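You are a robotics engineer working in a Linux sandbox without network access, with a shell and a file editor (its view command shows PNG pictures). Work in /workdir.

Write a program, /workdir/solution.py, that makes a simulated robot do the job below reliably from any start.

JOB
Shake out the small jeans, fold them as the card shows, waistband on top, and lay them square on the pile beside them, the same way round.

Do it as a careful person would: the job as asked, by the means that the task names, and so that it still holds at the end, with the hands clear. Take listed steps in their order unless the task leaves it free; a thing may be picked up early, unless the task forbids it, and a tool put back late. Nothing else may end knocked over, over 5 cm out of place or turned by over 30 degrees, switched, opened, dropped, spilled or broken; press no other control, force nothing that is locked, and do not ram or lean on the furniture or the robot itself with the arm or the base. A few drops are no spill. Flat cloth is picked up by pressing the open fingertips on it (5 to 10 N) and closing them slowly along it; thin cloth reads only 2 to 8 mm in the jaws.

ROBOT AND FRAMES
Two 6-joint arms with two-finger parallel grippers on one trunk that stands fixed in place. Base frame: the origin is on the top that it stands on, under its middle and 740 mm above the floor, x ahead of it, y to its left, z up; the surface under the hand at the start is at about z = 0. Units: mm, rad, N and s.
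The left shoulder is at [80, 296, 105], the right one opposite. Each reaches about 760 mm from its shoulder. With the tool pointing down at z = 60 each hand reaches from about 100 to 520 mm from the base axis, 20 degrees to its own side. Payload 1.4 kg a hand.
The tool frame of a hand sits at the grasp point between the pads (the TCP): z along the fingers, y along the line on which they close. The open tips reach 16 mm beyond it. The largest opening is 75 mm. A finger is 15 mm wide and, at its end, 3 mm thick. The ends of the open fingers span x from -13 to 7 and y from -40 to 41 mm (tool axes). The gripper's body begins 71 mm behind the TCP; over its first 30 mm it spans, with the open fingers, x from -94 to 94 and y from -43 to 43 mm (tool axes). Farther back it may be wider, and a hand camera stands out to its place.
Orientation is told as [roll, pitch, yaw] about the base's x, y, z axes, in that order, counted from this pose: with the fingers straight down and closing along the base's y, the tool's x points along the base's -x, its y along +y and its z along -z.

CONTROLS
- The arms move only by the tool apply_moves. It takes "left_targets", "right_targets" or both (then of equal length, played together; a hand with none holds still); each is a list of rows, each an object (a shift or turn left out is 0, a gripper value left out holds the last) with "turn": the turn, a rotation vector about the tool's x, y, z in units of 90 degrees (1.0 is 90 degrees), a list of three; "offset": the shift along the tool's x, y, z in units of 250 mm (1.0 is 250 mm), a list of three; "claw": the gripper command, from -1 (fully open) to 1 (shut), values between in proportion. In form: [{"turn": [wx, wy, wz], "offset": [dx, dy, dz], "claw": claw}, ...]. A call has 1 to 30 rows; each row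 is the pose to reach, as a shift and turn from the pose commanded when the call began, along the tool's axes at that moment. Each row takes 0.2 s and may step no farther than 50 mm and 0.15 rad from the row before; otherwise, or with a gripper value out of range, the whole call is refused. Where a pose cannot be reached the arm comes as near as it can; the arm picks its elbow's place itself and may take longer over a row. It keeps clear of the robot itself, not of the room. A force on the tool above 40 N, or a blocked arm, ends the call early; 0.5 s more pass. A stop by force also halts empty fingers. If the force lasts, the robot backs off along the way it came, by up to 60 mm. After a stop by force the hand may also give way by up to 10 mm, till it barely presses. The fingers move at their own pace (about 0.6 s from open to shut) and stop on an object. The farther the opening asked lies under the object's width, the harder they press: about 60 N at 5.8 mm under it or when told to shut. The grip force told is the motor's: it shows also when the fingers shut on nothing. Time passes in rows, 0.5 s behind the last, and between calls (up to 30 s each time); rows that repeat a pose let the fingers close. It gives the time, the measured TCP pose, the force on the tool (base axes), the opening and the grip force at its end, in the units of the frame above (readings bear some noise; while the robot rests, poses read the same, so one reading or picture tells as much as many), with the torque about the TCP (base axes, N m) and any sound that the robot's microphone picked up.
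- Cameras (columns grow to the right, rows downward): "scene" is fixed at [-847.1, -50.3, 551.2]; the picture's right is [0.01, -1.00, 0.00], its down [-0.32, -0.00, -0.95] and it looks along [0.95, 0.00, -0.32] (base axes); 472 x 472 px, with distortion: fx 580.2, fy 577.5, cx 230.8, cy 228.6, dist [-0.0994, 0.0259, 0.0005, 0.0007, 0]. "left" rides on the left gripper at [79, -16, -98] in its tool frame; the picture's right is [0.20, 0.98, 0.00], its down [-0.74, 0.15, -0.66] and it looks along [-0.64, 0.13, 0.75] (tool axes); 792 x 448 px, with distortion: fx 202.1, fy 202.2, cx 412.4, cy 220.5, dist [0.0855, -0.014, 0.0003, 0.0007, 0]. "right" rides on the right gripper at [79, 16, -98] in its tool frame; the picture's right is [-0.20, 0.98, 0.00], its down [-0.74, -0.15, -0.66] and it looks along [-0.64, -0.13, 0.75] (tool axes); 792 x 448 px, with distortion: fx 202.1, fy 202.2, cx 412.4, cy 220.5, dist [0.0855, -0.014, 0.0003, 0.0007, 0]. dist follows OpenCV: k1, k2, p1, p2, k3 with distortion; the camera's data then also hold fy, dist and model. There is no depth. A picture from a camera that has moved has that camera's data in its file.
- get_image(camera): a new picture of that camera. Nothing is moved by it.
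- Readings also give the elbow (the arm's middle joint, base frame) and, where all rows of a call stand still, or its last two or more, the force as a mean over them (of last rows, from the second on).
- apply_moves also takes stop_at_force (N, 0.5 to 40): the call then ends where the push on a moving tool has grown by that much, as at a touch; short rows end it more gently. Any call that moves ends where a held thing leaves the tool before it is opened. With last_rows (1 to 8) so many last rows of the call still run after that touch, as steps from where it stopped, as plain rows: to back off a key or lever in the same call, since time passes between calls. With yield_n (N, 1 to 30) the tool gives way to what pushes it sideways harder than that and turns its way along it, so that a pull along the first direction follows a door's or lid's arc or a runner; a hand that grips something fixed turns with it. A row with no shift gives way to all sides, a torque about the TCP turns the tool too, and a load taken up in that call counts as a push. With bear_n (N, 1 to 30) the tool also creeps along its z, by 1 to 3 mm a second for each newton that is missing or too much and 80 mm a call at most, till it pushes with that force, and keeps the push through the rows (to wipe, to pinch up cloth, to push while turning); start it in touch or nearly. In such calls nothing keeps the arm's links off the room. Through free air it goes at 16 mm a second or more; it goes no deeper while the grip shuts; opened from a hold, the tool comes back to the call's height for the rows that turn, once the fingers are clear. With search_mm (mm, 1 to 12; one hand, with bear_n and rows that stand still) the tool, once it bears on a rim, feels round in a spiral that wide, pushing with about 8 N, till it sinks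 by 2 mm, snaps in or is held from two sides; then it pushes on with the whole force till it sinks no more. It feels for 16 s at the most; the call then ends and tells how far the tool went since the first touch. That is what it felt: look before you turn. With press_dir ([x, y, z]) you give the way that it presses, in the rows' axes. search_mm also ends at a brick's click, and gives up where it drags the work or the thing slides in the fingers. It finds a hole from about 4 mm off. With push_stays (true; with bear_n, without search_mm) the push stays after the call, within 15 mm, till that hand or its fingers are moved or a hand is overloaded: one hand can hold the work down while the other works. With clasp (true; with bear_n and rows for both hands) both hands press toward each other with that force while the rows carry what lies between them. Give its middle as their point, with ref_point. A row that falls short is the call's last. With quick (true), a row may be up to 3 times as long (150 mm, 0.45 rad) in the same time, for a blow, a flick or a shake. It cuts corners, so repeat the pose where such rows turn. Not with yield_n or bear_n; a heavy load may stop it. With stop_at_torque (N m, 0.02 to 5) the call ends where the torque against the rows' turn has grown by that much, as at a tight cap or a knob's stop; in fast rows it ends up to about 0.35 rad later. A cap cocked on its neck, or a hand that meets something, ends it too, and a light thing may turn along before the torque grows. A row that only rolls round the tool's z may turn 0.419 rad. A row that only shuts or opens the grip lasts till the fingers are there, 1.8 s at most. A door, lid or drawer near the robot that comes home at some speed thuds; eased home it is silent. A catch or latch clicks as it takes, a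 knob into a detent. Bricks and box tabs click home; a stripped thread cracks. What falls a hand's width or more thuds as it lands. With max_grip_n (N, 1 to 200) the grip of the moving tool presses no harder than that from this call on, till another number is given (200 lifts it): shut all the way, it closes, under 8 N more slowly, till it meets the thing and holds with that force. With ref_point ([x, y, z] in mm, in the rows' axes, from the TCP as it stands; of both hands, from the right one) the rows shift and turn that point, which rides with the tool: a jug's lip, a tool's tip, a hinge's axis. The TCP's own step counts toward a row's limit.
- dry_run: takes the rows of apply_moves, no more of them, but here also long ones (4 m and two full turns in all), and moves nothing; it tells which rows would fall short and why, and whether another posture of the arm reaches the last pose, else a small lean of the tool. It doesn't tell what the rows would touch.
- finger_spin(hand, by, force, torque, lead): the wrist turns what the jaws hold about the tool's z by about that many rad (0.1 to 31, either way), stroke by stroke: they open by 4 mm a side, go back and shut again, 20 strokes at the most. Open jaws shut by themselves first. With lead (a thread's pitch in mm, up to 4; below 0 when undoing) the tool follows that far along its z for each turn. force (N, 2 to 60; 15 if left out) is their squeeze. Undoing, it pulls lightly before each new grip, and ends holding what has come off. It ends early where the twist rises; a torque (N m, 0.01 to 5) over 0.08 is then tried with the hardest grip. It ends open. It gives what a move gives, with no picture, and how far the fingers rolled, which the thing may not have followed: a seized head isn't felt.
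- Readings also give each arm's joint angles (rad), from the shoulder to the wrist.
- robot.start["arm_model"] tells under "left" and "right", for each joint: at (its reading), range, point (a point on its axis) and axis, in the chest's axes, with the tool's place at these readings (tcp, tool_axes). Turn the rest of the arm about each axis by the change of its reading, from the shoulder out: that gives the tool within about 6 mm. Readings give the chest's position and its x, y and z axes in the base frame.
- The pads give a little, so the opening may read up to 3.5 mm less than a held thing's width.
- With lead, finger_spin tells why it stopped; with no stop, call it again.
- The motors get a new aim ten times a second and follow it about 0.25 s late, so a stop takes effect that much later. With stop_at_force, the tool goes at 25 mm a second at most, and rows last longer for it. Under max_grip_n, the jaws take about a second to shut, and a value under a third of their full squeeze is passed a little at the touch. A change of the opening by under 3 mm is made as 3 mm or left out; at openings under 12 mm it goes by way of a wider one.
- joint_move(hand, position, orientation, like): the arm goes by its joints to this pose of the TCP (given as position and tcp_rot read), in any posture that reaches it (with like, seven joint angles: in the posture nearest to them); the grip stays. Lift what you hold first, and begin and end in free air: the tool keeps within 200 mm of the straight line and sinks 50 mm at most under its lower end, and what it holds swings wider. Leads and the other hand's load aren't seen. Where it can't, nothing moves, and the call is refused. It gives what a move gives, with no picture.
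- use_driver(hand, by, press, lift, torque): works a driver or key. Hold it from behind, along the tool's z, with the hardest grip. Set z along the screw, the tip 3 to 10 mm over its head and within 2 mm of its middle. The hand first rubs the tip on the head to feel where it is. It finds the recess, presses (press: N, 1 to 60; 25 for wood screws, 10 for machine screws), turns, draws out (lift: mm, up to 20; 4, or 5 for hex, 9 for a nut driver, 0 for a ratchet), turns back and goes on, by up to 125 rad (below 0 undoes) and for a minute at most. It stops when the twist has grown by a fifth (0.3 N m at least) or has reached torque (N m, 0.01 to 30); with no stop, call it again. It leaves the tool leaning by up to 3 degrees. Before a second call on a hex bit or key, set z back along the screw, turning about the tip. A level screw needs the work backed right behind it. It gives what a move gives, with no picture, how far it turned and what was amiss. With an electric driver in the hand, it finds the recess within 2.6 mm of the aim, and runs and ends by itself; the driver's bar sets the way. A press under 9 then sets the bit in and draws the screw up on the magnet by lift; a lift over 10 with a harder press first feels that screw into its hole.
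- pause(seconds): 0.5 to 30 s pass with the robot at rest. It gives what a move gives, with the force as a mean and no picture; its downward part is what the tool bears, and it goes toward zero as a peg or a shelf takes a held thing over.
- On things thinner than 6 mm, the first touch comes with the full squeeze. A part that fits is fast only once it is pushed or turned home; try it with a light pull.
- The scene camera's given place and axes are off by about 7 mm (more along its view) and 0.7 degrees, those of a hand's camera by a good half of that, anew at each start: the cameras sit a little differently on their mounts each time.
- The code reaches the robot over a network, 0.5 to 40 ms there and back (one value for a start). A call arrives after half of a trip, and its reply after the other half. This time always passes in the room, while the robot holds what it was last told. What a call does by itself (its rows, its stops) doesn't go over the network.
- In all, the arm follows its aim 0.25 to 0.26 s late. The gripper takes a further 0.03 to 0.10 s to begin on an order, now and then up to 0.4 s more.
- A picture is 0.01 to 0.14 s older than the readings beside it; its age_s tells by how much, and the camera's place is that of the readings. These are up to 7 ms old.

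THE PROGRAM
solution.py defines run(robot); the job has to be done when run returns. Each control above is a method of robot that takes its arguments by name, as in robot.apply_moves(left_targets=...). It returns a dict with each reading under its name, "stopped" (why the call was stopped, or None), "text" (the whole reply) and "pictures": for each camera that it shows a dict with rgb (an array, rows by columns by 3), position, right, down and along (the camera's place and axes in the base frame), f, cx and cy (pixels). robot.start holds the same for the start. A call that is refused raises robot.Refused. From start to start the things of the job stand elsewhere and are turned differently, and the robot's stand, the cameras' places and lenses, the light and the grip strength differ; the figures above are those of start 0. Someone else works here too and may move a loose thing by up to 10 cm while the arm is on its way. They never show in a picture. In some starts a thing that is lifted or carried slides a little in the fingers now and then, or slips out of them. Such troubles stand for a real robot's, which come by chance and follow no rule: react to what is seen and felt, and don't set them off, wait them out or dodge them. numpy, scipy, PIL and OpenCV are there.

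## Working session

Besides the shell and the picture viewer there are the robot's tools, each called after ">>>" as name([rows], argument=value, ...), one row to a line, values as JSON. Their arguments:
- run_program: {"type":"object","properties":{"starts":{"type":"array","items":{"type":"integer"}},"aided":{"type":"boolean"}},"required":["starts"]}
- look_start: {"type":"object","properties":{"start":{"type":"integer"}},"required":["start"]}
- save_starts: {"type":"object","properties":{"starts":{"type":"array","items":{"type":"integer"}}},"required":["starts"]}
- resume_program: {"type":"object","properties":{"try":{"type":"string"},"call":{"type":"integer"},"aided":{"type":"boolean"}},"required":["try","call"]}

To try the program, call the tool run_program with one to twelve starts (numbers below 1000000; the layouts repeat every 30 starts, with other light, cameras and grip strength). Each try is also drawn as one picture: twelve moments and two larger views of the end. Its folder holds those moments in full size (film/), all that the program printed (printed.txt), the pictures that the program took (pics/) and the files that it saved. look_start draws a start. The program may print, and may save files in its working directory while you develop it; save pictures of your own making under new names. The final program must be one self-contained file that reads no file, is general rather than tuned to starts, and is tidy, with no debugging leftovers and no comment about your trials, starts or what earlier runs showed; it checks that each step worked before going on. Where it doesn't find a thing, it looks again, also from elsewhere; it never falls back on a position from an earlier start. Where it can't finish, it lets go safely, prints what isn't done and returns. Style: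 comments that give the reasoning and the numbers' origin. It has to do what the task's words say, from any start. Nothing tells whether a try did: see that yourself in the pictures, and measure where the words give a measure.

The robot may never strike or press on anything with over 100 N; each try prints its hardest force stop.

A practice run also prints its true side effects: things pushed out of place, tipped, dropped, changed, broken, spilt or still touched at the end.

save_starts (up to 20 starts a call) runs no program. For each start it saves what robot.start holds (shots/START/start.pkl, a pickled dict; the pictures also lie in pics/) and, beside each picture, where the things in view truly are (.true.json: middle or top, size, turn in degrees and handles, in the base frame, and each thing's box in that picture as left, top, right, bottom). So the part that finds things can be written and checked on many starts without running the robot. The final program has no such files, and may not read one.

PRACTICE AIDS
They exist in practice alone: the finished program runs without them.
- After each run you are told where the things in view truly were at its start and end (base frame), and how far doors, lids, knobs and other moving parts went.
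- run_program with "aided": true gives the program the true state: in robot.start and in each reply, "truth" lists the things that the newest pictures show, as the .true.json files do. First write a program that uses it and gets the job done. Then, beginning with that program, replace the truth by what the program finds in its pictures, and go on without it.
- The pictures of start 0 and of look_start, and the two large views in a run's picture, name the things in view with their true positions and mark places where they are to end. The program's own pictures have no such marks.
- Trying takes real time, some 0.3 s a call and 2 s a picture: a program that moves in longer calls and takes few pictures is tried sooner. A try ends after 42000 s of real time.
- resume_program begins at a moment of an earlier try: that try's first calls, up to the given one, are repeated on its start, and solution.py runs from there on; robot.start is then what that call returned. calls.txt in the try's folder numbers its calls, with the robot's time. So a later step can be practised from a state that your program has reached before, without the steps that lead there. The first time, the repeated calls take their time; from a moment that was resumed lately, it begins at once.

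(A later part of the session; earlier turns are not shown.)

```bash
cd /workdir; cat fin/a_arms.py fin/b_plan.py fin/c_move.py
```

```text
"""Shake out the small jeans, fold them leg on leg and in three, and lay them on their pile.

The right hand does the work and the left hand's camera watches. Gravity does the smoothing:
  1. Look round, calibrate both hands on the table's mottling, find the card, the pile and the heap.
  2. Turn back the leg that covers the waistband, take the band's corner, hang the jeans and shake them.
  3. Lay them so that the band's other corner lies free, bring the held one onto it, and grip both.
  4. Hang them again, now leg on leg, draw them out on the table and lay the waist back over the legs.
  5. Pinch the band and the legs under it, lift, and lay the packet on the pile; the hems fold under.
Lengths are in mm, forces in N, and angles in rad unless a name or comment says degrees.
"""
import re
from collections import namedtuple

import cv2
import numpy as np
from scipy import ndimage
from scipy.linalg import block_diag
from scipy.optimize import least_squares
from scipy.spatial.transform import Rotation


class Trouble(Exception):
    """A step can't go on."""


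# ------------------------------------------------------------------ geometry
UP = np.array([0.0, 0.0, 1.0])
TOOL_DOWN = np.diag([-1.0, 1.0, -1.0])
HALF_TURN = np.diag([-1.0, -1.0, 1.0])      # the jaws grip the same when rolled by half a turn


def turn_about(axis, angle):
    """Rotation matrices about a base axis (0, 1, 2) for an array of angles."""
    angle = np.asarray(angle, float)
    i, j = (axis + 1) % 3, (axis + 2) % 3
    R = np.zeros(angle.shape + (3, 3))
    R[..., axis, axis] = 1.0
    R[..., i, i] = R[..., j, j] = np.cos(angle)
    R[..., j, i] = np.sin(angle)
    R[..., i, j] = -R[..., j, i]
    return R


def rpy(roll, pitch, yaw):
    return turn_about(2, yaw) @ turn_about(1, pitch) @ turn_about(0, roll) @ TOOL_DOWN


def rotvec(R):
    return Rotation.from_matrix(R).as_rotvec()


def rotmat(v):
    return Rotation.from_rotvec(v).as_matrix()


def length(v):
    return np.linalg.norm(v, axis=-1)


def bearing(v):
    return float(np.arctan2(v[1], v[0]))


class Frame:
    """Level axes with their origin on the table: x along a bearing, y to its left. Its methods take degrees."""

    def __init__(self, origin, angle):
        self.origin, self.angle = np.array([origin[0], origin[1], 0.0]), angle
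        self.x, self.y, _ = turn_about(2, angle).T

    def at(self, x, y, z=0.0):
        return self.origin + np.stack(np.broadcast_arrays(x, y, z), -1) @ np.array([self.x, self.y, UP])

    def of(self, points):
        offset = np.asarray(points)[..., :2] - self.origin[:2]
        return offset @ self.x[:2], offset @ self.y[:2]

    def moved(self, x, y, turn=0.0):
        return Frame(self.at(x, y), self.angle + np.radians(turn))

    def area(self, xs, ys, z):
        """Nine points that span a level rectangle."""
        return self.at(*np.meshgrid(np.linspace(*xs, 3), np.linspace(*ys, 3)), z).reshape(-1, 3)

    def closing(self, along, tilt=0.0):
        """The tool's turn when it closes along this bearing, the fingers tilted from straight down towards it."""
        return rpy(np.radians(tilt), 0.0, self.angle + np.radians(along - 90))

    def pointing(self, towards, rise, roll=0.0):
        """The tool's turn when it points along this bearing and rises from level; unrolled, its camera is below."""
        return rpy(0.0, -np.radians(90 + rise), self.angle + np.radians(towards)) @ turn_about(2, np.radians(roll))


# The robot is bolted on askew: the table runs 45 degrees to its right, and y points at the wall behind it.
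TABLE = Frame((0.0, 0.0), -np.pi / 4)

# ------------------------------------------------------------------ the arms' geometry
# Lengths are read off robot.start["arm_model"]. Joint angles are counted here from the posture "upper arm
# upright, tool straight down", with the same signs for both arms: turn, shoulder, elbow, pitch, side, roll.
SHOULDER_OUT, SHOULDER_UP, UPPER_ARM, WRIST_DROP = 20.0, 105.0, 264.0, 74.0
FOREARM = np.array([245.0, 0.0, 60.0])
WRIST_TO_TCP = np.array([44.0, 0.0, 166.3])
TIP, FULL_OPEN = 16.0, 75.0         # the fingertips lie TIP beyond the TCP
# The joints' ranges, less 0.06 rad, and less what would stretch the elbow or bring two wrist axes into line.
Q_LOW = np.array([-2.5, -1.47, -1.0, -3.04, -1.3, -2.0])
Q_HIGH = np.array([2.5, 2.0, 1.42, -0.09, 1.3, 2.0])


def wrist_angles(q):
    """The hand's pitch and its two other wrist angles."""
    return np.stack([q[..., 1] + q[..., 2] + q[..., 3], q[..., 4], q[..., 5]], -1)


class Linkage:
    """Where the parts of one arm are at given joint angles; all methods take arrays of postures."""

    def __init__(self, side):
        self.side, self.sign = side, 1.0 if side == "right" else -1.0
        self.base = np.array([60.0, -300.0 * self.sign, 0.0])
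        # What the motors' readings miss, found by calibrate(): an angle for each joint, a shift of the
        # whole arm, and how the camera sits off its told place (three shifts, three turns).
        self.bias, self.shift, self.mount = np.zeros(6), np.zeros(3), np.zeros(6)

    def chain(self, q):
        """Shoulder, elbow, knuckle and wrist points, the wrist link's axes, and the tool's pose."""
        q = np.asarray(q, float) + self.bias
        Ra = turn_about(2, q[..., 0])
        shoulder = self.base + self.shift + Ra @ np.array([SHOULDER_OUT, 0, SHOULDER_UP])
        elbow = shoulder + Ra @ turn_about(1, q[..., 1]) @ (UPPER_ARM * UP)
        knuckle = elbow + Ra @ turn_about(1, q[..., 1] + q[..., 2]) @ FOREARM
        Rw = Ra @ turn_about(1, q[..., 1] + q[..., 2] + q[..., 3])
        wrist = knuckle - Rw @ (WRIST_DROP * UP)
        R = Rw @ turn_about(0, -q[..., 4]) @ turn_about(2, -q[..., 5]) @ TOOL_DOWN
        return shoulder, elbow, knuckle, wrist, Rw, wrist + R @ WRIST_TO_TCP, R

    def pose_at(self, q):
        return self.chain(q)[5:]

    def reading_at(self, q):
        """The tool's pose as the robot itself reckons it."""
        p, R = self.pose_at(q - self.bias)
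        return p - self.shift, R

    def tip_at(self, q):
        p, R = self.pose_at(q)
        return p + TIP * R[..., 2]

    def camera_on(self, p, R):
        """Place and axes (rows: right, down, along) of the hand's camera, from the mount's nominal figures."""
        s = self.sign
        axes = np.array([[-0.202 * s, 0.979, 0.0], [-0.738, -0.152 * s, -0.657], [-0.644, -0.133 * s, 0.754]])
        return p + R @ np.array([79.0, 16.0 * s, -98.0]), axes @ np.swapaxes(R, -1, -2)

    def reach(self, tip, wrist):
        """Joint angles that put the fingertips at a place, given the wrist angles."""
        wrist = wrist + wrist_angles(self.bias)
        Rw = turn_about(1, wrist[..., 0])
        R = Rw @ turn_about(0, -wrist[..., 1]) @ turn_about(2, -wrist[..., 2]) @ TOOL_DOWN
        hand = R @ (WRIST_TO_TCP + TIP * UP) - Rw @ (WRIST_DROP * UP)
        t = tip - self.base - self.shift
        ahead = np.sqrt(np.maximum(t[..., 0] ** 2 + t[..., 1] ** 2 - hand[..., 1] ** 2, 1.0))
        turn = np.arctan2(t[..., 1], t[..., 0]) - np.arctan2(hand[..., 1], ahead)
        r, z = ahead - hand[..., 0] - SHOULDER_OUT, t[..., 2] - hand[..., 2] - SHOULDER_UP
        a, b, d = UPPER_ARM, length(FOREARM), np.hypot(r, z)
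        shoulder = np.arctan2(r, z) - np.arccos(np.clip((a * a + d * d - b * b) / (2 * a * d), -1, 1))
        elbow = np.arctan2(FOREARM[2], FOREARM[0]) + np.arcsin(np.clip((a * a + b * b - d * d) / (2 * a * b), -1, 1))
        pitch = wrist[..., 0] - shoulder - elbow
        return np.stack([turn, shoulder, elbow, pitch, wrist[..., 1], wrist[..., 2]], -1) - self.bias

    def shifted(self, q, by):
        return np.clip(self.reach(self.tip_at(q) + by, wrist_angles(q)), Q_LOW, Q_HIGH)

    def balls_at(self, q, opening=FULL_OPEN):
        """The arm as balls (centres, radii): 0-3 fingers, 4-10 gripper, 11-12 camera, 13-15 wrist, then links."""
        shoulder, elbow, knuckle, wrist, Rw, p, R = self.chain(q)
        h, s = opening / 2, self.sign
        hand = np.array([[-3, h + 2, 10, 6], [-3, -h - 2, 10, 6], [-10, h + 7, -25, 15], [-10, -h - 7, -25, 15],
                         [-18, h + 11, -62, 20], [-18, -h - 11, -62, 20], [-68, h + 11, -66, 17],
                         [-68, -h - 11, -66, 17], [-44, 30, -88, 34], [-44, -30, -88, 34], [-44, 0, -130, 33],
                         [88, 16 * s, -104, 22], [30, 10 * s, -115, 14]])
        heel = elbow + turn_about(2, q[..., 0]) @ turn_about(1, q[..., 1] + q[..., 2]) @ (FOREARM * UP)
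        links = [wrist, wrist + Rw @ np.array([52.0, 0, 0]), knuckle]
        links += [knuckle + (heel - knuckle) * k for k in (0.25, 0.5, 0.75, 1.0)]
        links += [elbow + (shoulder - elbow) * k for k in (0.0, 0.25, 0.5, 0.75, 1.0)]
        links.append(np.broadcast_to(self.base + 40 * UP, shoulder.shape))
        centres = np.concatenate([p[..., None, :] + hand[:, :3] @ np.swapaxes(R, -1, -2), np.stack(links, -2)], -2)
        return centres, np.r_[hand[:, 3], 36, 40, 42, 32, 32, 34, 42, 48, 38, 33, 33, 44, 40]


# ------------------------------------------------------------------ keeping clear
# The robot's own mast and bases, the wall and the card's shape, as the pictures show them.
MAST_FOOT, MAST_AXIS = 52.0, np.array([-0.34, 0.0, 0.94])       # radius of its foot; it leans back
BASE_BOX = np.array([45.0, 110.0, 85.0])                        # half extents of the space round an arm's base
LINK_MARGIN = np.r_[np.zeros(16), np.full(10, 35.0)]            # the robot keeps links this much farther apart
WALL = 480.0
CARD_HALF, CARD_DEPTH, CARD_TOP, CARD_LEAN = 210.0, 195.0, 265.0, np.radians(32)
FOLDED_LENGTH, FOLDED_WIDTH = 230.0, 160.0                      # as printed on the card

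Card = namedtuple("Card", "foot half")                          # foot: x along its lower edge, from the middle
Pile = namedtuple("Pile", "middle length width top")            # middle: x towards the waistbands


class Room:
    """What the arms must keep off."""

    def __init__(self):
        # Until the card is found, all the back of the table counts as taken.
        self.card, self.pile = Card(TABLE.moved(380, 160), 340.0), None

    def card_gap(self, p):
        (x, y), z = self.card.foot.of(p), p[..., 2]
        face = np.max([z * np.sin(CARD_LEAN) - y * np.cos(CARD_LEAN), y - CARD_DEPTH, z - CARD_TOP], 0)
        return np.hypot(np.maximum(face, 0), np.maximum(abs(x) - self.card.half, 0))

    def pile_gap(self, p):
        x, y = self.pile.middle.of(p)
        outside = np.stack([abs(x) - self.pile.length / 2, abs(y) - self.pile.width / 2, p[..., 2] - self.pile.top], -1)
        return length(np.maximum(outside, 0))

    def clearance(self, arm, q, opening, floor=None):
        """Least gap round an arm. Without a floor to stay above, the fingers may meet the table and the pile."""
        balls, radii = arm.balls_at(q, opening)

        def apart(part, centres, sizes):
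            far = length(balls[..., part, None, :] - centres[..., None, :, :])
            return (far - sizes).min(-1) - radii[part]

        first = 4 if floor is None else 0
        free, outer, hand = slice(first, 16), slice(first, 20), slice(0, 13)
        on_mast = 40 * UP + np.maximum(balls @ MAST_AXIS - 40, 0)[..., None] * MAST_AXIS
        outward = turn_about(2, q[..., 0])[..., 0]
        others, sizes = arm.other.balls
        gaps = [balls[..., free, 2] - radii[free] - (floor or 0.0),
                self.card_gap(balls) - radii - 12,                                  # its place is known to about 10 mm
                WALL - TABLE.of(balls)[1] - radii,
                # The robot judges by its readings, which may be 15 mm off the true place.
                length(balls - on_mast) - np.where(balls[..., 2] < 90 + radii, MAST_FOOT, 28) - radii - 18,
                length(np.maximum(abs(balls[..., hand, :] - arm.base) - BASE_BOX, 0)) - radii[hand],
                apart(hand, balls[..., 20:, :], radii[20:]),                        # hand and upper arm
                apart(slice(11, 12), balls[..., 16:19, :], radii[16:19]),           # camera and forearm
                apart(outer, others, sizes + LINK_MARGIN) - LINK_MARGIN[outer] - 8,
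                # With the wrist near the axis of the arm's base, a small step of the tool would swing the whole arm.
                ((balls[..., 13, :] - arm.base) * outward).sum(-1, keepdims=True) - 75]
        if self.pile is not None:
            gaps.append(self.pile_gap(balls[..., free, :]) - radii[free] - 5)
        return np.concatenate(gaps, -1).min(-1)


# ------------------------------------------------------------------ planning
WRIST_GRID = np.stack(np.meshgrid(np.arange(-2.6, 0.9, 0.22), np.linspace(-1.25, 1.25, 11),
                                  np.linspace(-1.95, 1.95, 17), indexing="ij"), -1)

# A point of a path. The wrist often can't give the turn that is wanted, so weights say how much each of the
# tool's three axes matters there, and slack how far the fingertips may stray.
Knot = namedtuple("Knot", "tip turn weights slack")


def steer(arm, knots, start=None):
    """Joint angles that take the fingertips through knots that lie close together.

    Dynamic programming over a grid of wrist angles finds the best way roughly; least squares then make it
    smooth and exact. Without a start, the arm may begin in any posture.
    """
    n = len(knots)
    tips, turns, slack = (np.array([getattr(k, part) for k in knots], float) for part in ("tip", "turn", "slack"))
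    weights = np.array([np.broadcast_to(k.weights, 3) for k in knots], float)

    def misfit(q, i, most=np.inf):
        p, R = arm.pose_at(q)
        gap = arm.room.clearance(arm, q, 12.0)
        askew = (R - turns[i]) * np.sqrt(np.minimum(weights[i], most))[..., None, :]
        crowded = np.stack([np.maximum(25 - gap, 0) / 30, np.maximum(7 - gap, 0) / 1.5], -1)    # 25 is good, 7 a must
        return np.concatenate([(p + TIP * R[..., 2] - tips[i]) / slack[i][..., None],
                               askew.reshape(q.shape[:-1] + (9,)), crowded], -1)

    total, back = 0.0 if start is None else 4 * ((WRIST_GRID - wrist_angles(start)) ** 2).sum(-1), []
    for i in range(n):
        back.append([])
        for axis in range(3 if i else 0):
            moves = np.stack([ndimage.shift(total, np.eye(3)[axis] * d, order=0, cval=1e9) + 0.2 * d * d
                              for d in range(-2, 3)])
            back[i].append(moves.argmin(0) - 2)
            total = moves.min(0)
        q = arm.reach(tips[i], WRIST_GRID)
        beyond = np.maximum(np.maximum(Q_LOW - q, q - Q_HIGH), 0).sum(-1)
        near, cost = beyond < 0.4, 400 + 400 * beyond
        cost[near] = np.minimum((misfit(q[near], i, 12.0)[:, 3:] ** 2).sum(-1), 300) + 100 * beyond[near]
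        total = total + cost
    cell, wrist = list(np.unravel_index(total.argmin(), total.shape)), []
    for steps in back[::-1]:
        wrist.insert(0, WRIST_GRID[tuple(cell)])
        for axis in reversed(range(len(steps))):
            cell[axis] -= steps[axis][tuple(cell)]
    rough = np.clip(arm.reach(tips, np.array(wrist)), Q_LOW + 1e-3, Q_HIGH - 1e-3)

    every = np.arange(n)
    links = 1.5 * np.kron(np.eye(n) - np.eye(n, k=-1), np.eye(6))[6 * (start is None):]
    anchor = np.zeros(len(links))
    if start is not None:
        anchor[:6] = 1.5 * start

    def jacobian(x):
        r = misfit(x.reshape(n, 6) + 1e-4 * np.eye(7, 6)[:, None], every)
        return np.vstack([block_diag(*np.moveaxis((r[:6] - r[6]) / 1e-4, 0, -1)), links])

    fit = least_squares(lambda x: np.r_[misfit(x.reshape(n, 6), every).ravel(), links @ x - anchor], rough.ravel(),
                        jacobian, bounds=(np.tile(Q_LOW, n), np.tile(Q_HIGH, n)), max_nfev=25, ftol=3e-3)
    return fit.x.reshape(n, 6)


def filled(knots):
    """For each knot, the points that lead up to it from the one before, 45 mm or 0.4 rad apart."""
    legs = [knots[:1]]
    for a, b in zip(knots, knots[1:]):
        turn = rotvec(a.turn.T @ b.turn)
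        n = max(1, round(max(length(b.tip - a.tip) / 45, length(turn) / 0.4)))
        legs.append([Knot(a.tip + (b.tip - a.tip) * k, a.turn @ rotmat(turn * k),
                          np.power(a.weights, 1 - k) * np.power(b.weights, k), a.slack + (b.slack - a.slack) * k)
                     for k in np.arange(1, n + 1) / n])
    return legs


def plan(arm, knots, start=None):
    """A way through knots: for each of them a leg, the postures that lead up to it."""
    legs = filled(knots)
    q = steer(arm, sum(legs, []), start)
    if arm.room.clearance(arm, q, 12.0).min() < -3:
        raise Trouble("there is no room for the arm")
    return np.split(q, np.cumsum([len(leg) for leg in legs])[:-1])


def free_way(arm, start, goal, floor):
    """Postures through which an arm gets from one posture to another in free air."""
    def gap(q):
        return arm.room.clearance(arm, q, FULL_OPEN, floor)

    def free(a, b):
        # 14 mm all round; where an end of the way has less, the arm must draw away from there.
        k = np.linspace(0, 1, 20)[:, None]
        q = a[..., None, :] * (1 - k) + b[..., None, :] * k
        need = np.min([gap(end) - 0.5 + 25 * abs(q - end).max(-1) for end in (start, goal)], 0)
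        return (gap(q) > np.minimum(need, 14.0)).all(-1)

    if free(start, goal):
        return [goal]
    rng = np.random.default_rng(0)
    for spread in (0.25, 0.4, 0.6, 0.6, 0.9, 0.9):
        via = np.clip(start + (goal - start) * rng.random((200, 1)) + rng.normal(0, spread, (200, 6)), Q_LOW, Q_HIGH)
        via = via[free(start, via)]
        via = via[free(via, goal)]
        if len(via):
            far = abs(via - start).max(1) + abs(via - goal).max(1) + 0.2 * abs(via - (start + goal) / 2).sum(1)
            return [via[far.argmin()], goal]
    raise Trouble("the %s arm has no free way" % arm.side)


# ------------------------------------------------------------------ moving
ROW_MM, ROW_RAD = 49.0, 0.147       # just under the longest row allowed
PEEK = 14.0                         # an opening at which the fingers hide little of the hand's picture
STIFFNESS = np.array([80e3, 80e3, 80e3, 10e3, 10e3, 10e3])      # of the soft joints, N mm per rad of lag


class Arm(Linkage):
    """One arm of the robot. It is commanded by joint angles, so that every row is within reach."""

    def __init__(self, robot, room, side):
        super().__init__(side)
        self.robot, self.room, self.other = robot, room, None
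        self.read(robot.start)
        self.aim, self.opening = self.joints, FULL_OPEN
        self.sent = self.reading            # the pose that the next rows count from
        self.cast = None                    # how blue the camera shows the bare table
        self.first_picture = dict(robot.start["pictures"][side], side=side, joints=self.joints)

    def read(self, reply):
        angle, s = reply[self.side + "_joint angles"], self.sign
        self.joints = np.array([s * angle[0], angle[1], angle[3] - np.pi / 2, angle[4] - np.pi / 2,
                                s * (angle[5] - np.pi / 2), s * angle[6]])
        self.reading = np.array(reply[self.side + "_position"], float), rpy(*reply[self.side + "_tcp_rot"])
        self.width = float(reply[self.side + "_gripper_width"])
        self.balls = self.balls_at(self.joints, self.width)

    @property
    def tip(self):
        return self.tip_at(self.joints)

    @property
    def here(self):
        """The knot at which a way from the present aim begins."""
        return Knot(self.tip_at(self.aim), self.pose_at(self.aim)[1], 2, 5)

    def plan(self, knots):
        return plan(self, [self.here] + knots, start=self.aim)[1:]

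    def row_sizes(self, q, mm=ROW_MM, rad=ROW_RAD):
        """How many rows each step of a joint path is worth."""
        p, R = self.reading_at(q)
        turns = rotvec(np.swapaxes(R[:-1], 1, 2) @ R[1:])
        return np.maximum(length(np.diff(p, axis=0)) / mm, length(turns) / rad)

    def paced(self, postures, mm=45.0):
        """Even rows from the present aim through these postures."""
        q = np.vstack([self.aim, *postures])
        fine = np.vstack([q[:1]] + [np.linspace(a, b, 21)[1:] for a, b in zip(q, q[1:])])
        gone = np.r_[0, self.row_sizes(fine, mm, 0.94 * ROW_RAD).cumsum()]
        marks = np.linspace(0, gone[-1], max(int(np.ceil(gone[-1])), 1) + 1)[1:]
        return list(np.stack([np.interp(marks, gone, joint) for joint in fine.T], -1))

    def play(self, goals, quick=False):
        """Go through postures, or pairs of a posture and an opening, a row each; steps too long are split."""
        rows = [np.r_[self.aim, self.opening]]
        for goal in goals:
            goal = np.r_[goal] if isinstance(goal, tuple) else np.r_[goal, rows[-1][6]]
            before = np.r_[rows[-1][:6], goal[6]]
            size = 8 * self.row_sizes(np.linspace(before[:6], goal[:6], 9)).max() / (3 if quick else 1)
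            rows += list(np.linspace(before, goal, max(int(np.ceil(size)), 1) + 1)[1:])
        rows = np.array(rows[1:])
        while len(rows):        # a call takes 30 rows, and its turns are ambiguous from half a turn on
            turned = length(rotvec(self.sent[1].T @ self.reading_at(rows[:30, :6])[1]))
            n = np.argmax(np.r_[turned > 2.7, True])
            done = self.send(rows[:n], quick)
            rows = rows[done:]
            if done < n:
                return self.play([(row[:6], row[6]) for row in rows], quick)

    def send(self, rows, quick):
        """One call. Returns how many of its rows were done."""
        p0, R0 = self.sent
        targets = [{"offset": (R0.T @ (p - p0) / 250).tolist(), "turn": (rotvec(R0.T @ R) / (np.pi / 2)).tolist(),
                    "claw": float(np.clip(1 - 2 * opening / FULL_OPEN, -1, 1))}
                   for p, R, opening in zip(*self.reading_at(rows[:, :6]), rows[:, 6])]
        reply = self.robot.apply_moves(**{self.side + "_targets": targets}, **({"quick": True} if quick else {}))
        self.read(reply)
        # A row that the robot cuts short ends the call; the rest can follow if the hand is still near its way.
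        early = re.search(r"row (\d+)", reply["stopped"] or reply["text"].partition("out of reach")[2])
        done = int(early[1]) if early else len(rows)
        self.aim, self.opening = rows[done - 1, :6], rows[done - 1, 6]
        self.sent = self.reading_at(self.aim)
        fault = reply["stopped"] or (early and length(self.tip - self.tip_at(self.aim)) > 70 and "out of reach")
        if not fault:
            return done
        self.aim, self.sent = self.joints, self.reading
        if "held thing left" in fault:      # also said of cloth that merely gives way; the jaws' width will tell
            return done - 1
        raise Trouble("the %s arm was stopped (%s)" % (self.side, fault))

    def follow(self, legs, mm=45.0, trim=(0.0, 0.0)):
        """Go along the legs of a way at so many mm a row. The trim (see settle) changes evenly on the way."""
        q = np.vstack(legs)
        self.play(self.paced([q + np.linspace(trim[0] + np.zeros(6), trim[1], len(q) + 1)[1:]], mm))

    def way_to(self, goal, opening, floor=85.0):
        """Rows of a free way to a posture, with the fingers over floor (the heap is 75 mm high)."""
        return [(q, opening) for q in self.paced(free_way(self, self.aim, np.asarray(goal, float), floor))]

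    def go(self, goal):
        if not np.allclose(self.aim, goal):
            self.play(self.way_to(goal, PEEK))

    def squeeze(self, opening):
        """Work the jaws alone; such a row lasts till the fingers are there."""
        self.play([(self.aim, opening)])

    def settle(self, tries=2):
        """The soft joints rest off their aim: aim beyond till they read what was asked. Returns that trim."""
        wanted = self.aim
        for _ in range(tries):
            if length(self.tip - self.tip_at(wanted)) > 2.0:
                self.play([self.aim + 0.85 * (wanted - self.joints)] * 2)
        return self.aim - wanted

    def pressing(self, q, force):
        """The aim at which a hand that rests in this posture pushes down with this force."""
        levers = (self.tip_at(q + 1e-4 * np.eye(6)) - self.tip_at(q))[:, 2] / 1e-4
        return np.clip(q - force * levers / STIFFNESS, Q_LOW - 0.04, Q_HIGH + 0.04)

    def picture(self):
        """A new picture, with the camera's pose corrected by what is known of the arm's bias."""
        pic = dict(self.robot.get_image(camera=self.side)["pictures"][self.side], side=self.side, joints=self.joints)
        return dict(corrected(self, pic, 0.0, 0.0, self.mount), cast=self.cast)
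```

```bash
cd /workdir; cat fin/d_cam.py; cat dev/tail.py; cat dev/x9.py; cat dev/mk.sh; cat dev/dry.sh
```

```text
# ------------------------------------------------------------------ seeing
# What the hand hides of the right camera's picture with the jaws at PEEK (pixels); the left one is its mirror image.
HAND_OUTLINE = np.array([(390, 196), (430, 180), (508, 280), (526, 330), (562, 328), (562, 448), (284, 448),
                         (284, 360), (330, 328), (334, 293)])


def axes_of(pic):
    return np.array([pic["right"], pic["down"], pic["along"]], float)


def pixels(pic, sights):
    """Where directions in the camera's axes fall in its picture; those behind or far beside it fall outside."""
    depth = sights[..., 2]
    x, y = sights[..., 0] / np.maximum(depth, 1e-6), sights[..., 1] / np.maximum(depth, 1e-6)
    k1, k2, p1, p2, k3 = pic["dist"]
    r2 = x * x + y * y
    g = 1 + r2 * (k1 + r2 * (k2 + r2 * k3))
    u = pic["f"] * (x * g + 2 * p1 * x * y + p2 * (r2 + 2 * x * x)) + pic["cx"]
    v = pic["fy"] * (y * g + p1 * (r2 + 2 * y * y) + 2 * p2 * x * y) + pic["cy"]
    return np.where(((depth < 1) | (r2 > 4.4))[..., None], -1e4, np.stack([u, v], -1))      # the lens model ends at 4.4


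def unhidden(side, shape):
    """Where a hand's picture shows the room."""
    free = np.zeros(shape[:2], np.uint8)
    free[2:-2, 2:-2] = 1
    return cv2.fillPoly(free, [HAND_OUTLINE * [-1, 1] + [825, 0] if side == "left" else HAND_OUTLINE], 0)


def sampled(pic, points):
    """The colours that a picture shows at a grid of places, and which of them it sees."""
    rgb = cv2.GaussianBlur(pic["rgb"].astype(np.float32), (0, 0), 0.6)
    uv = pixels(pic, (points - pic["position"]) @ axes_of(pic).T).astype(np.float32)
    seen = cv2.remap(unhidden(pic["side"], rgb.shape), uv, None, cv2.INTER_NEAREST) > 0
    return cv2.remap(rgb, uv, None, cv2.INTER_LINEAR), seen


class Chart:
    """A picture redrawn as seen from straight above; what lies at the given height comes out true to place."""
    CELL = 2.0
    POINTS = TABLE.at(*np.meshgrid(np.arange(-200, 1000, CELL), np.arange(-280, 500, CELL), indexing="ij"))

    def __init__(self, pic, height):
        self.height = height
        self.rgb, self.seen = sampled(pic, self.POINTS + height * UP)
        self.seen &= length((self.POINTS - pic["position"])[..., :2]) < 2.0 * pic["position"][2]    # not too slanting
        # Blue against red, counted from the light table's, doesn't change with shade or colour cast.
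        blue, light = np.log((self.rgb[..., 2] + 8) / (self.rgb[..., 0] + 8)), self.rgb.sum(-1)
        if not self.seen.any():
            raise Trouble("the camera doesn't show the table")
        self.cast = pic.get("cast") or np.median(blue[self.seen & (light >= np.percentile(light[self.seen], 70))])
        self.blue = blue - self.cast
        self.light = light / (np.percentile(light[self.seen], 80) + 1)
        # Denim has 0.3 to 0.6; closing bridges its yellow stitches.
        self.denim = ndimage.binary_closing(self.seen & (ndimage.gaussian_filter(self.blue, 0.7) > 0.14), iterations=2)


def viewpoint(arm, points, avoid=()):
    """A posture from which the hand's camera sees all these points, from as near and as steeply as it can."""
    lens = arm.robot.start["pictures"][arm.side]
    free = ndimage.distance_transform_edt(unhidden(arm.side, lens["rgb"].shape))

    def merit(q):
        place, axes = arm.camera_on(*arm.pose_at(q))
        sight = points - place[:, None]
        far, uv = length(sight), pixels(lens, sight @ np.swapaxes(axes, 1, 2))
        margin = ndimage.map_coordinates(free, [uv[..., 1], uv[..., 0]], order=0)
        balls, radii = arm.balls_at(q)
        balls = balls[:, None, 16:] - place[:, None, None]
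        along = np.clip((balls * sight[:, :, None]).sum(-1) / far[..., None] ** 2, 0, 1)
        hidden = (length(balls - along[..., None] * sight[:, :, None]) < radii[16:]).any(-1)
        sharp = (sight[..., 2] / far) ** 2 * 400 / np.maximum(far, 220)
        value = (np.clip(margin / 20, 0, 1) * ~hidden * (3 + sharp)).mean(-1) - 0.1 * abs(q - arm.aim).max(-1)
        for taken in avoid:
            value -= np.maximum(1 - length(place - taken) / 120, 0)
        return np.where(arm.room.clearance(arm, q, PEEK, 110.0) > 22, value, -9)

    rng = np.random.default_rng(0)
    q = rng.uniform([-1.0, -1.2, -1.0, -1.6, -1.2, -1.95], [1.0, 0.8, 1.0, -0.12, 1.2, 1.95], (2500, 6))
    q[:, 0] += bearing(points.mean(0) - arm.base)
    for spread in (0.3, 0.2, 0.1):
        best = q[np.argsort(-merit(q))[:12]]
        q = np.vstack([best, np.repeat(best, 50, 0) + rng.normal(0, spread, (600, 6))])
        q = np.clip(q, Q_LOW + 0.03, Q_HIGH - 0.03)
    return q[merit(q).argmax()]


def look_for(arm, points, find, name):
    """What find makes of a picture of these points. While it gives None, the hand looks again from elsewhere."""
    places = []
    for _ in range(3):
        arm.go(viewpoint(arm, points, places))
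        pic = arm.picture()
        found = find(pic)
        if found is not None:
            return found
        places.append(pic["position"])
        points = points + 0.3 * (points - points.mean(0))
    raise Trouble("%s was not found" % name)


# ------------------------------------------------------------------ calibration
# The hand lies degrees from where it is read, which is centimetres in a picture from 40 cm. The table's mottling
# must look the same from every posture; that gives the joints' hidden angles, and so the true camera and fingertips.
def corrected(arm, pic, bias, shift, mount):
    """A picture as told by the robot, with its camera where a further bias and shift and this mount put it."""
    p0, R0 = arm.reading_at(pic["joints"])
    p1, R1 = arm.pose_at(pic["joints"] + bias)
    off = arm.camera_on(p1 + shift + R1 @ mount[:3], R1)[0] - arm.camera_on(p0, R0)[0]
    right, down, along = axes_of(pic) @ (R1 @ rotmat(mount[3:]) @ R0.T).T
    return dict(pic, position=pic["position"] + off, right=right, down=down, along=along)


def mottling(chart):
    """The fine pattern of the bare table, and where it shows."""
    light = np.log(chart.light + 0.03)
    bare = chart.seen & (ndimage.gaussian_filter(light, 1) > -0.4) & (abs(ndimage.gaussian_filter(chart.blue, 1.5)) < 0.07)
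    bare = cv2.erode(bare.astype(np.float32), np.ones((9, 9)))
    fine, broad = (cv2.GaussianBlur(light * bare, (0, 0), s) / (cv2.GaussianBlur(bare, (0, 0), s) + 1e-4)
                   for s in (1.2, 4))
    spots = (fine - broad) * bare
    return np.clip(spots / (np.sqrt((spots ** 2).sum() / (bare.sum() + 1)) + 1e-6), -3, 3).astype(np.float32), bare


def same_spots(first, second, search, half=20):
    """Pairs of places where two mottlings show the same patch of table; search and half count cells."""
    (a, a_bare), (b, b_bare), pairs, wide = first, second, [], half + search
    for i in range(wide, a.shape[0] - wide, half):
        for j in range(wide, a.shape[1] - wide, half):
            patch = np.s_[i - half:i + half + 1, j - half:j + half + 1]
            if min(a_bare[patch].mean(), b_bare[patch].mean()) < 0.5:
                continue
            fit = cv2.matchTemplate(b[i - wide:i + wide + 1, j - wide:j + wide + 1], a[patch], cv2.TM_CCORR_NORMED)
            r, c = np.unravel_index(fit.argmax(), fit.shape)
            if fit[r, c] > 0.35 and 0 < r < 2 * search and 0 < c < 2 * search:
                dr, dc = ((v[0] - v[2]) / (2 * (v[0] + v[2]) - 4 * v[1] - 1e-9)
                          for v in (fit[r - 1:r + 2, c], fit[r, c - 1:c + 2]))
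                off = (r + dr - search) * TABLE.x + (c + dc - search) * TABLE.y
                pairs.append([Chart.POINTS[i, j], Chart.POINTS[i, j] + Chart.CELL * off])
    return np.reshape(pairs, (-1, 2, 3))


def calibrate(arm, pics, known=()):
    """Find an arm's bias from pictures taken before any was known; returns them corrected, or None.

    The first picture is the one from the start. Corrected pictures of the other hand tie the two arms together.
    """
    home = pics[0]["joints"]
    level = 4.0 if known else 1e-3
    # How large each unknown may be, by the robot's description: degrees at the wrist, millimetres elsewhere.
    spread = np.r_[1e-4, 0.008, 0.008, 0.05, 0.05, 0.05, level, level, 4.0, [2.0] * 3, [0.005] * 3]

    def model(x):
        # The fingertips are read nearly right where the arm starts, which ties the chart to the base.
        x = x * spread
        return x[:6], arm.pose_at(home)[0] - arm.pose_at(home + x[:6])[0] + x[6:9], x[9:]

    def views(x):
        return [corrected(arm, pic, *model(x)) for pic in pics] + list(known)

    def on_table(pic, sights):
        d = sights @ axes_of(pic)
        return (pic["position"] - d * pic["position"][2] / d[:, 2:])[:, :2]

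    def gaps(x):
        now = views(x)
        return np.concatenate([on_table(now[i], a) - on_table(now[j], b) for i, j, a, b in links])

    def misfit(x, scale):
        g = gaps(x) / scale
        size = length(g)[:, None] + 1e-9
        return np.r_[0.5 * (g / size * np.sqrt(np.log1p(size ** 2))).ravel(), x]      # false pairs count little

    x = np.zeros(len(spread))
    for search, scales in ((32, (12.0, 4.0)), (10, (2.5,)), (5, (1.5,))):
        now, links = views(x), []
        patterns = [mottling(Chart(pic, 0.0)) for pic in now]
        for i, j in ((i, j) for i in range(len(now)) for j in range(min(i, len(pics)))):
            pairs = same_spots(patterns[i], patterns[j], search)
            links.append((i, j, *((pairs[:, k] - now[n]["position"]) @ axes_of(now[n]).T for k, n in enumerate((i, j)))))
        if sum(len(link[2]) for link in links) < 25:
            return None
        for scale in scales:
            x = least_squares(misfit, x, args=(scale,), max_nfev=30).x
    if np.median(length(gaps(x))) > 4.0:        # a good fit leaves about a cell
        return None
    now = views(x)
    arm.bias, arm.shift, arm.mount = model(x)
    arm.cast = np.median([Chart(pic, 0.0).cast for pic in now[1:4]])      # close views may show too little of the table
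    return now[:len(pics)]




# ================================================================== development only
import os, sys, time, pickle, traceback
T0=time.time(); LOG=open('log.txt','w'); REC=[]; ARMS={}; STATE={'t':0,'cpu':time.process_time()}
START=int(os.getcwd().split('start')[-1].split('_')[0]); N=START//30%12
def log(*a): print(*a,file=LOG,flush=True)
STEPS='survey peel take_corner spread join_corners halve hoist grip_flat draw_out fold_waist_back lay_on_pile smooth_down after_run give_up run'.split()
def where():
    f=sys._getframe(1); names=[]
    while f:
        names.append(f.f_code.co_name); f=f.f_back
    k=min(names.index(s) for s in STEPS if s in names)
    sub=[n for n in names[:k] if n in('shake','stroke','let_go','touch_down','pinch','look_at_jeans','look_at_pile','sighted','look_for')]
    return names[k]+('.'+sub[-1 if 'look' in sub[0] else 0] if sub else '')
def I(*v): return np.round(np.hstack(v)).astype(int).tolist()
def uvz(p,F=TABLE): p=np.r_[p,0][:3]; return I(*F.of(p),p[2])
def show(v):
    if isinstance(v,Frame): return 'F%s@%.0f'%(uvz(v.origin)[:2],np.degrees(v.angle-TABLE.angle))
    if isinstance(v,np.ndarray): return str(uvz(v)) if v.shape==(3,) else 'pts%d'%(len(v)*4)
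    if isinstance(v,tuple): return '('+' '.join(map(show,v))+')'
    return '%.3g'%v if isinstance(v,(float,int,np.number)) else str(v) if v is None else type(v).__name__
def dump():
    pickle.dump((REC,{s:(a.bias,a.shift,a.mount) for s,a in ARMS.items()}),open('rec.pkl','wb'))
class Spy:
    def __init__(s,robot): s.r=robot; s.start=robot.start; s.Refused=robot.Refused
    def apply_moves(s,**k):
        cpu=time.process_time()-STATE['cpu']; r=s.r.apply_moves(**k); STATE.update(last=r,cpu=time.process_time(),used=cpu); return r
    def get_image(s,camera,extra=''):
        r=s.r.get_image(camera=camera); T=r.get('truth') or []; t=([t for t in T if t['name']=='small jeans'] or [None])[0]; R=ARMS['right']; tag=where()+extra
        REC.append(dict(r['pictures'][camera],rgb=None,side=camera,joints=ARMS[camera].joints if camera in ARMS else None,tag=tag,truth=t,tip=R.tip,width=R.width,turn=R.pose_at(R.joints)[1]))
        log('PIC',len(REC)-1,tag,camera,'tip',uvz(R.tip),'w',R.width,*([[uvz(k) for k in t['own_corners']+[t['neck']]],'top',t['top_z']] if t else [])); dump()
        return r
def snap(extra,*cams):
    for c in cams or ('left',): ARMS['right'].robot.get_image(c,'+'+extra)
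def wrap(owner,name,after):
    f=owner[name] if isinstance(owner,dict) else getattr(owner,name)
    def g(*a,**k):
        r=f(*a,**k); v=after(r,*a,**k); return r if v is None else v[0]
    owner.__setitem__(name,g) if isinstance(owner,dict) else setattr(owner,name,g)
G=globals()
wrap(Arm,'__init__',lambda r,a,*_:ARMS.__setitem__(a.side,a))
_send=Arm.send
def send(a,rows,quick):
    try: return _send(a,rows,quick)
    finally:
        L=STATE['last']; log('  move',where(),a.side[0],len(rows),'t',L['t'],'cpu %.1f'%STATE['used'],'wall',round(time.time()-T0),'tip',uvz(a.tip),'err',I(np.array(uvz(a.tip))-uvz(a.tip_at(rows[-1,:6]))),'F',I(L[a.side+'_force']),'w',a.width,L['stopped'] or '',*[l for l in L['text'].split('\n') if 'reach' in l or 'sound' in l or 'heard' in l])
Arm.send=send
def planned(way,arm,knots,start=None):
    q=np.array([l[-1] for l in way]); R=arm.pose_at(q)[1]
    log('  plan',where(),'gap',I(arm.room.clearance(arm,np.vstack(way),12.).min()),'tip',I(length(arm.tip_at(q)-[k.tip for k in knots])),'turn',['/'.join(map(str,I(np.degrees(np.arccos(np.clip((r*k.turn).sum(0),-1,1)))))) for r,k in zip(R,knots)])
wrap(G,'plan',planned)
for n in 'find_card find_pile pile_top heap_axes find_corner opening_angle changed free_corner find_legs lane_in outermost find_band'.split()+G.get('MORE',[]):
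    if n in G: wrap(G,n,lambda r,*a,n=n,**k:log('SEE',n,show(r)))
wrap(G,'calibrate',lambda r,a,*_:log('CAL',a.side,r is not None,np.degrees(a.bias).round(1),a.shift.round(1)))
wrap(G,'stroke',lambda r,a,q,w,f:(log('HELD',where(),a.width),snap('shut','right'))[2:] or None)
wrap(G,'shake',lambda r,a:snap('hang','left','scene'))
wrap(Arm,'follow',lambda r,a,*_,**k:snap('f') if a.side=='right' else None)
wrap(G,'let_go',lambda r,*a:snap('free'))
_run=run
def run(robot):
    try:
        _run(Spy(robot))
        if 'after_run' in G: after_run()
    except Exception:
        log(traceback.format_exc()); print('crash',traceback.format_exc().split('\n')[-2])
    dump()


wrap(Arm,'squeeze',lambda r,a,w:(log('SQ',a.side,w,a.width),snap('sq','left','right') if w in (26,45) else None)[3:] or None)
wrap(G,'shake',lambda r,a:snap('hang','right'))
az=(72,92)[N%2]; roll=(-45,-58)[N//2%2]; log('PAR az',az,'roll',roll)
RAISE[-1]=(-500,0,650,az,9,roll,10); DRAG[:3]=[(-495,0,590,az,5,roll),(-350,0,555,az,3,roll),(-295,0,520,(az+90)/2,0,-40)]
def look_end():
    a=ARMS['right']; p=a.room.pile; v=viewpoint(a,p.middle.area((-150,150),(-125,125),100)); a.play(a.way_to(v,PEEK,150.)); a.picture(); log('END',REC[-1]['truth'])
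def after_run():
    look_end(); wrap(Arm,'play',lambda r,*a:snap('up')); smooth_down(ARMS['right']); look_end()
#!/bin/bash
# usage: mk.sh [dev parts] -> solution.py from fin/*.py and the dev parts
cd /workdir; cat fin/*.py > solution.py; for f in "$@"; do cat dev/$f.py >> solution.py; done; python3 -m py_compile solution.py
#!/bin/bash
# dry.sh s1 s2 : kinematic dry runs
cd /workdir; for s in "$@"; do python3 dev/fake.py $s & done; wait
for s in "$@"; do echo "== $s"; grep -v "  move\|^PIC\|^HELD\|^SEE\|^CAL" tmp/fake_start$s/log.txt | cut -c1-${C:-300}; grep "  move" tmp/fake_start$s/log.txt | tail -1; grep -o "cpu [0-9.]*" tmp/fake_start$s/log.txt | awk '{s+=$2} END {print "cpu",s}'; done
```

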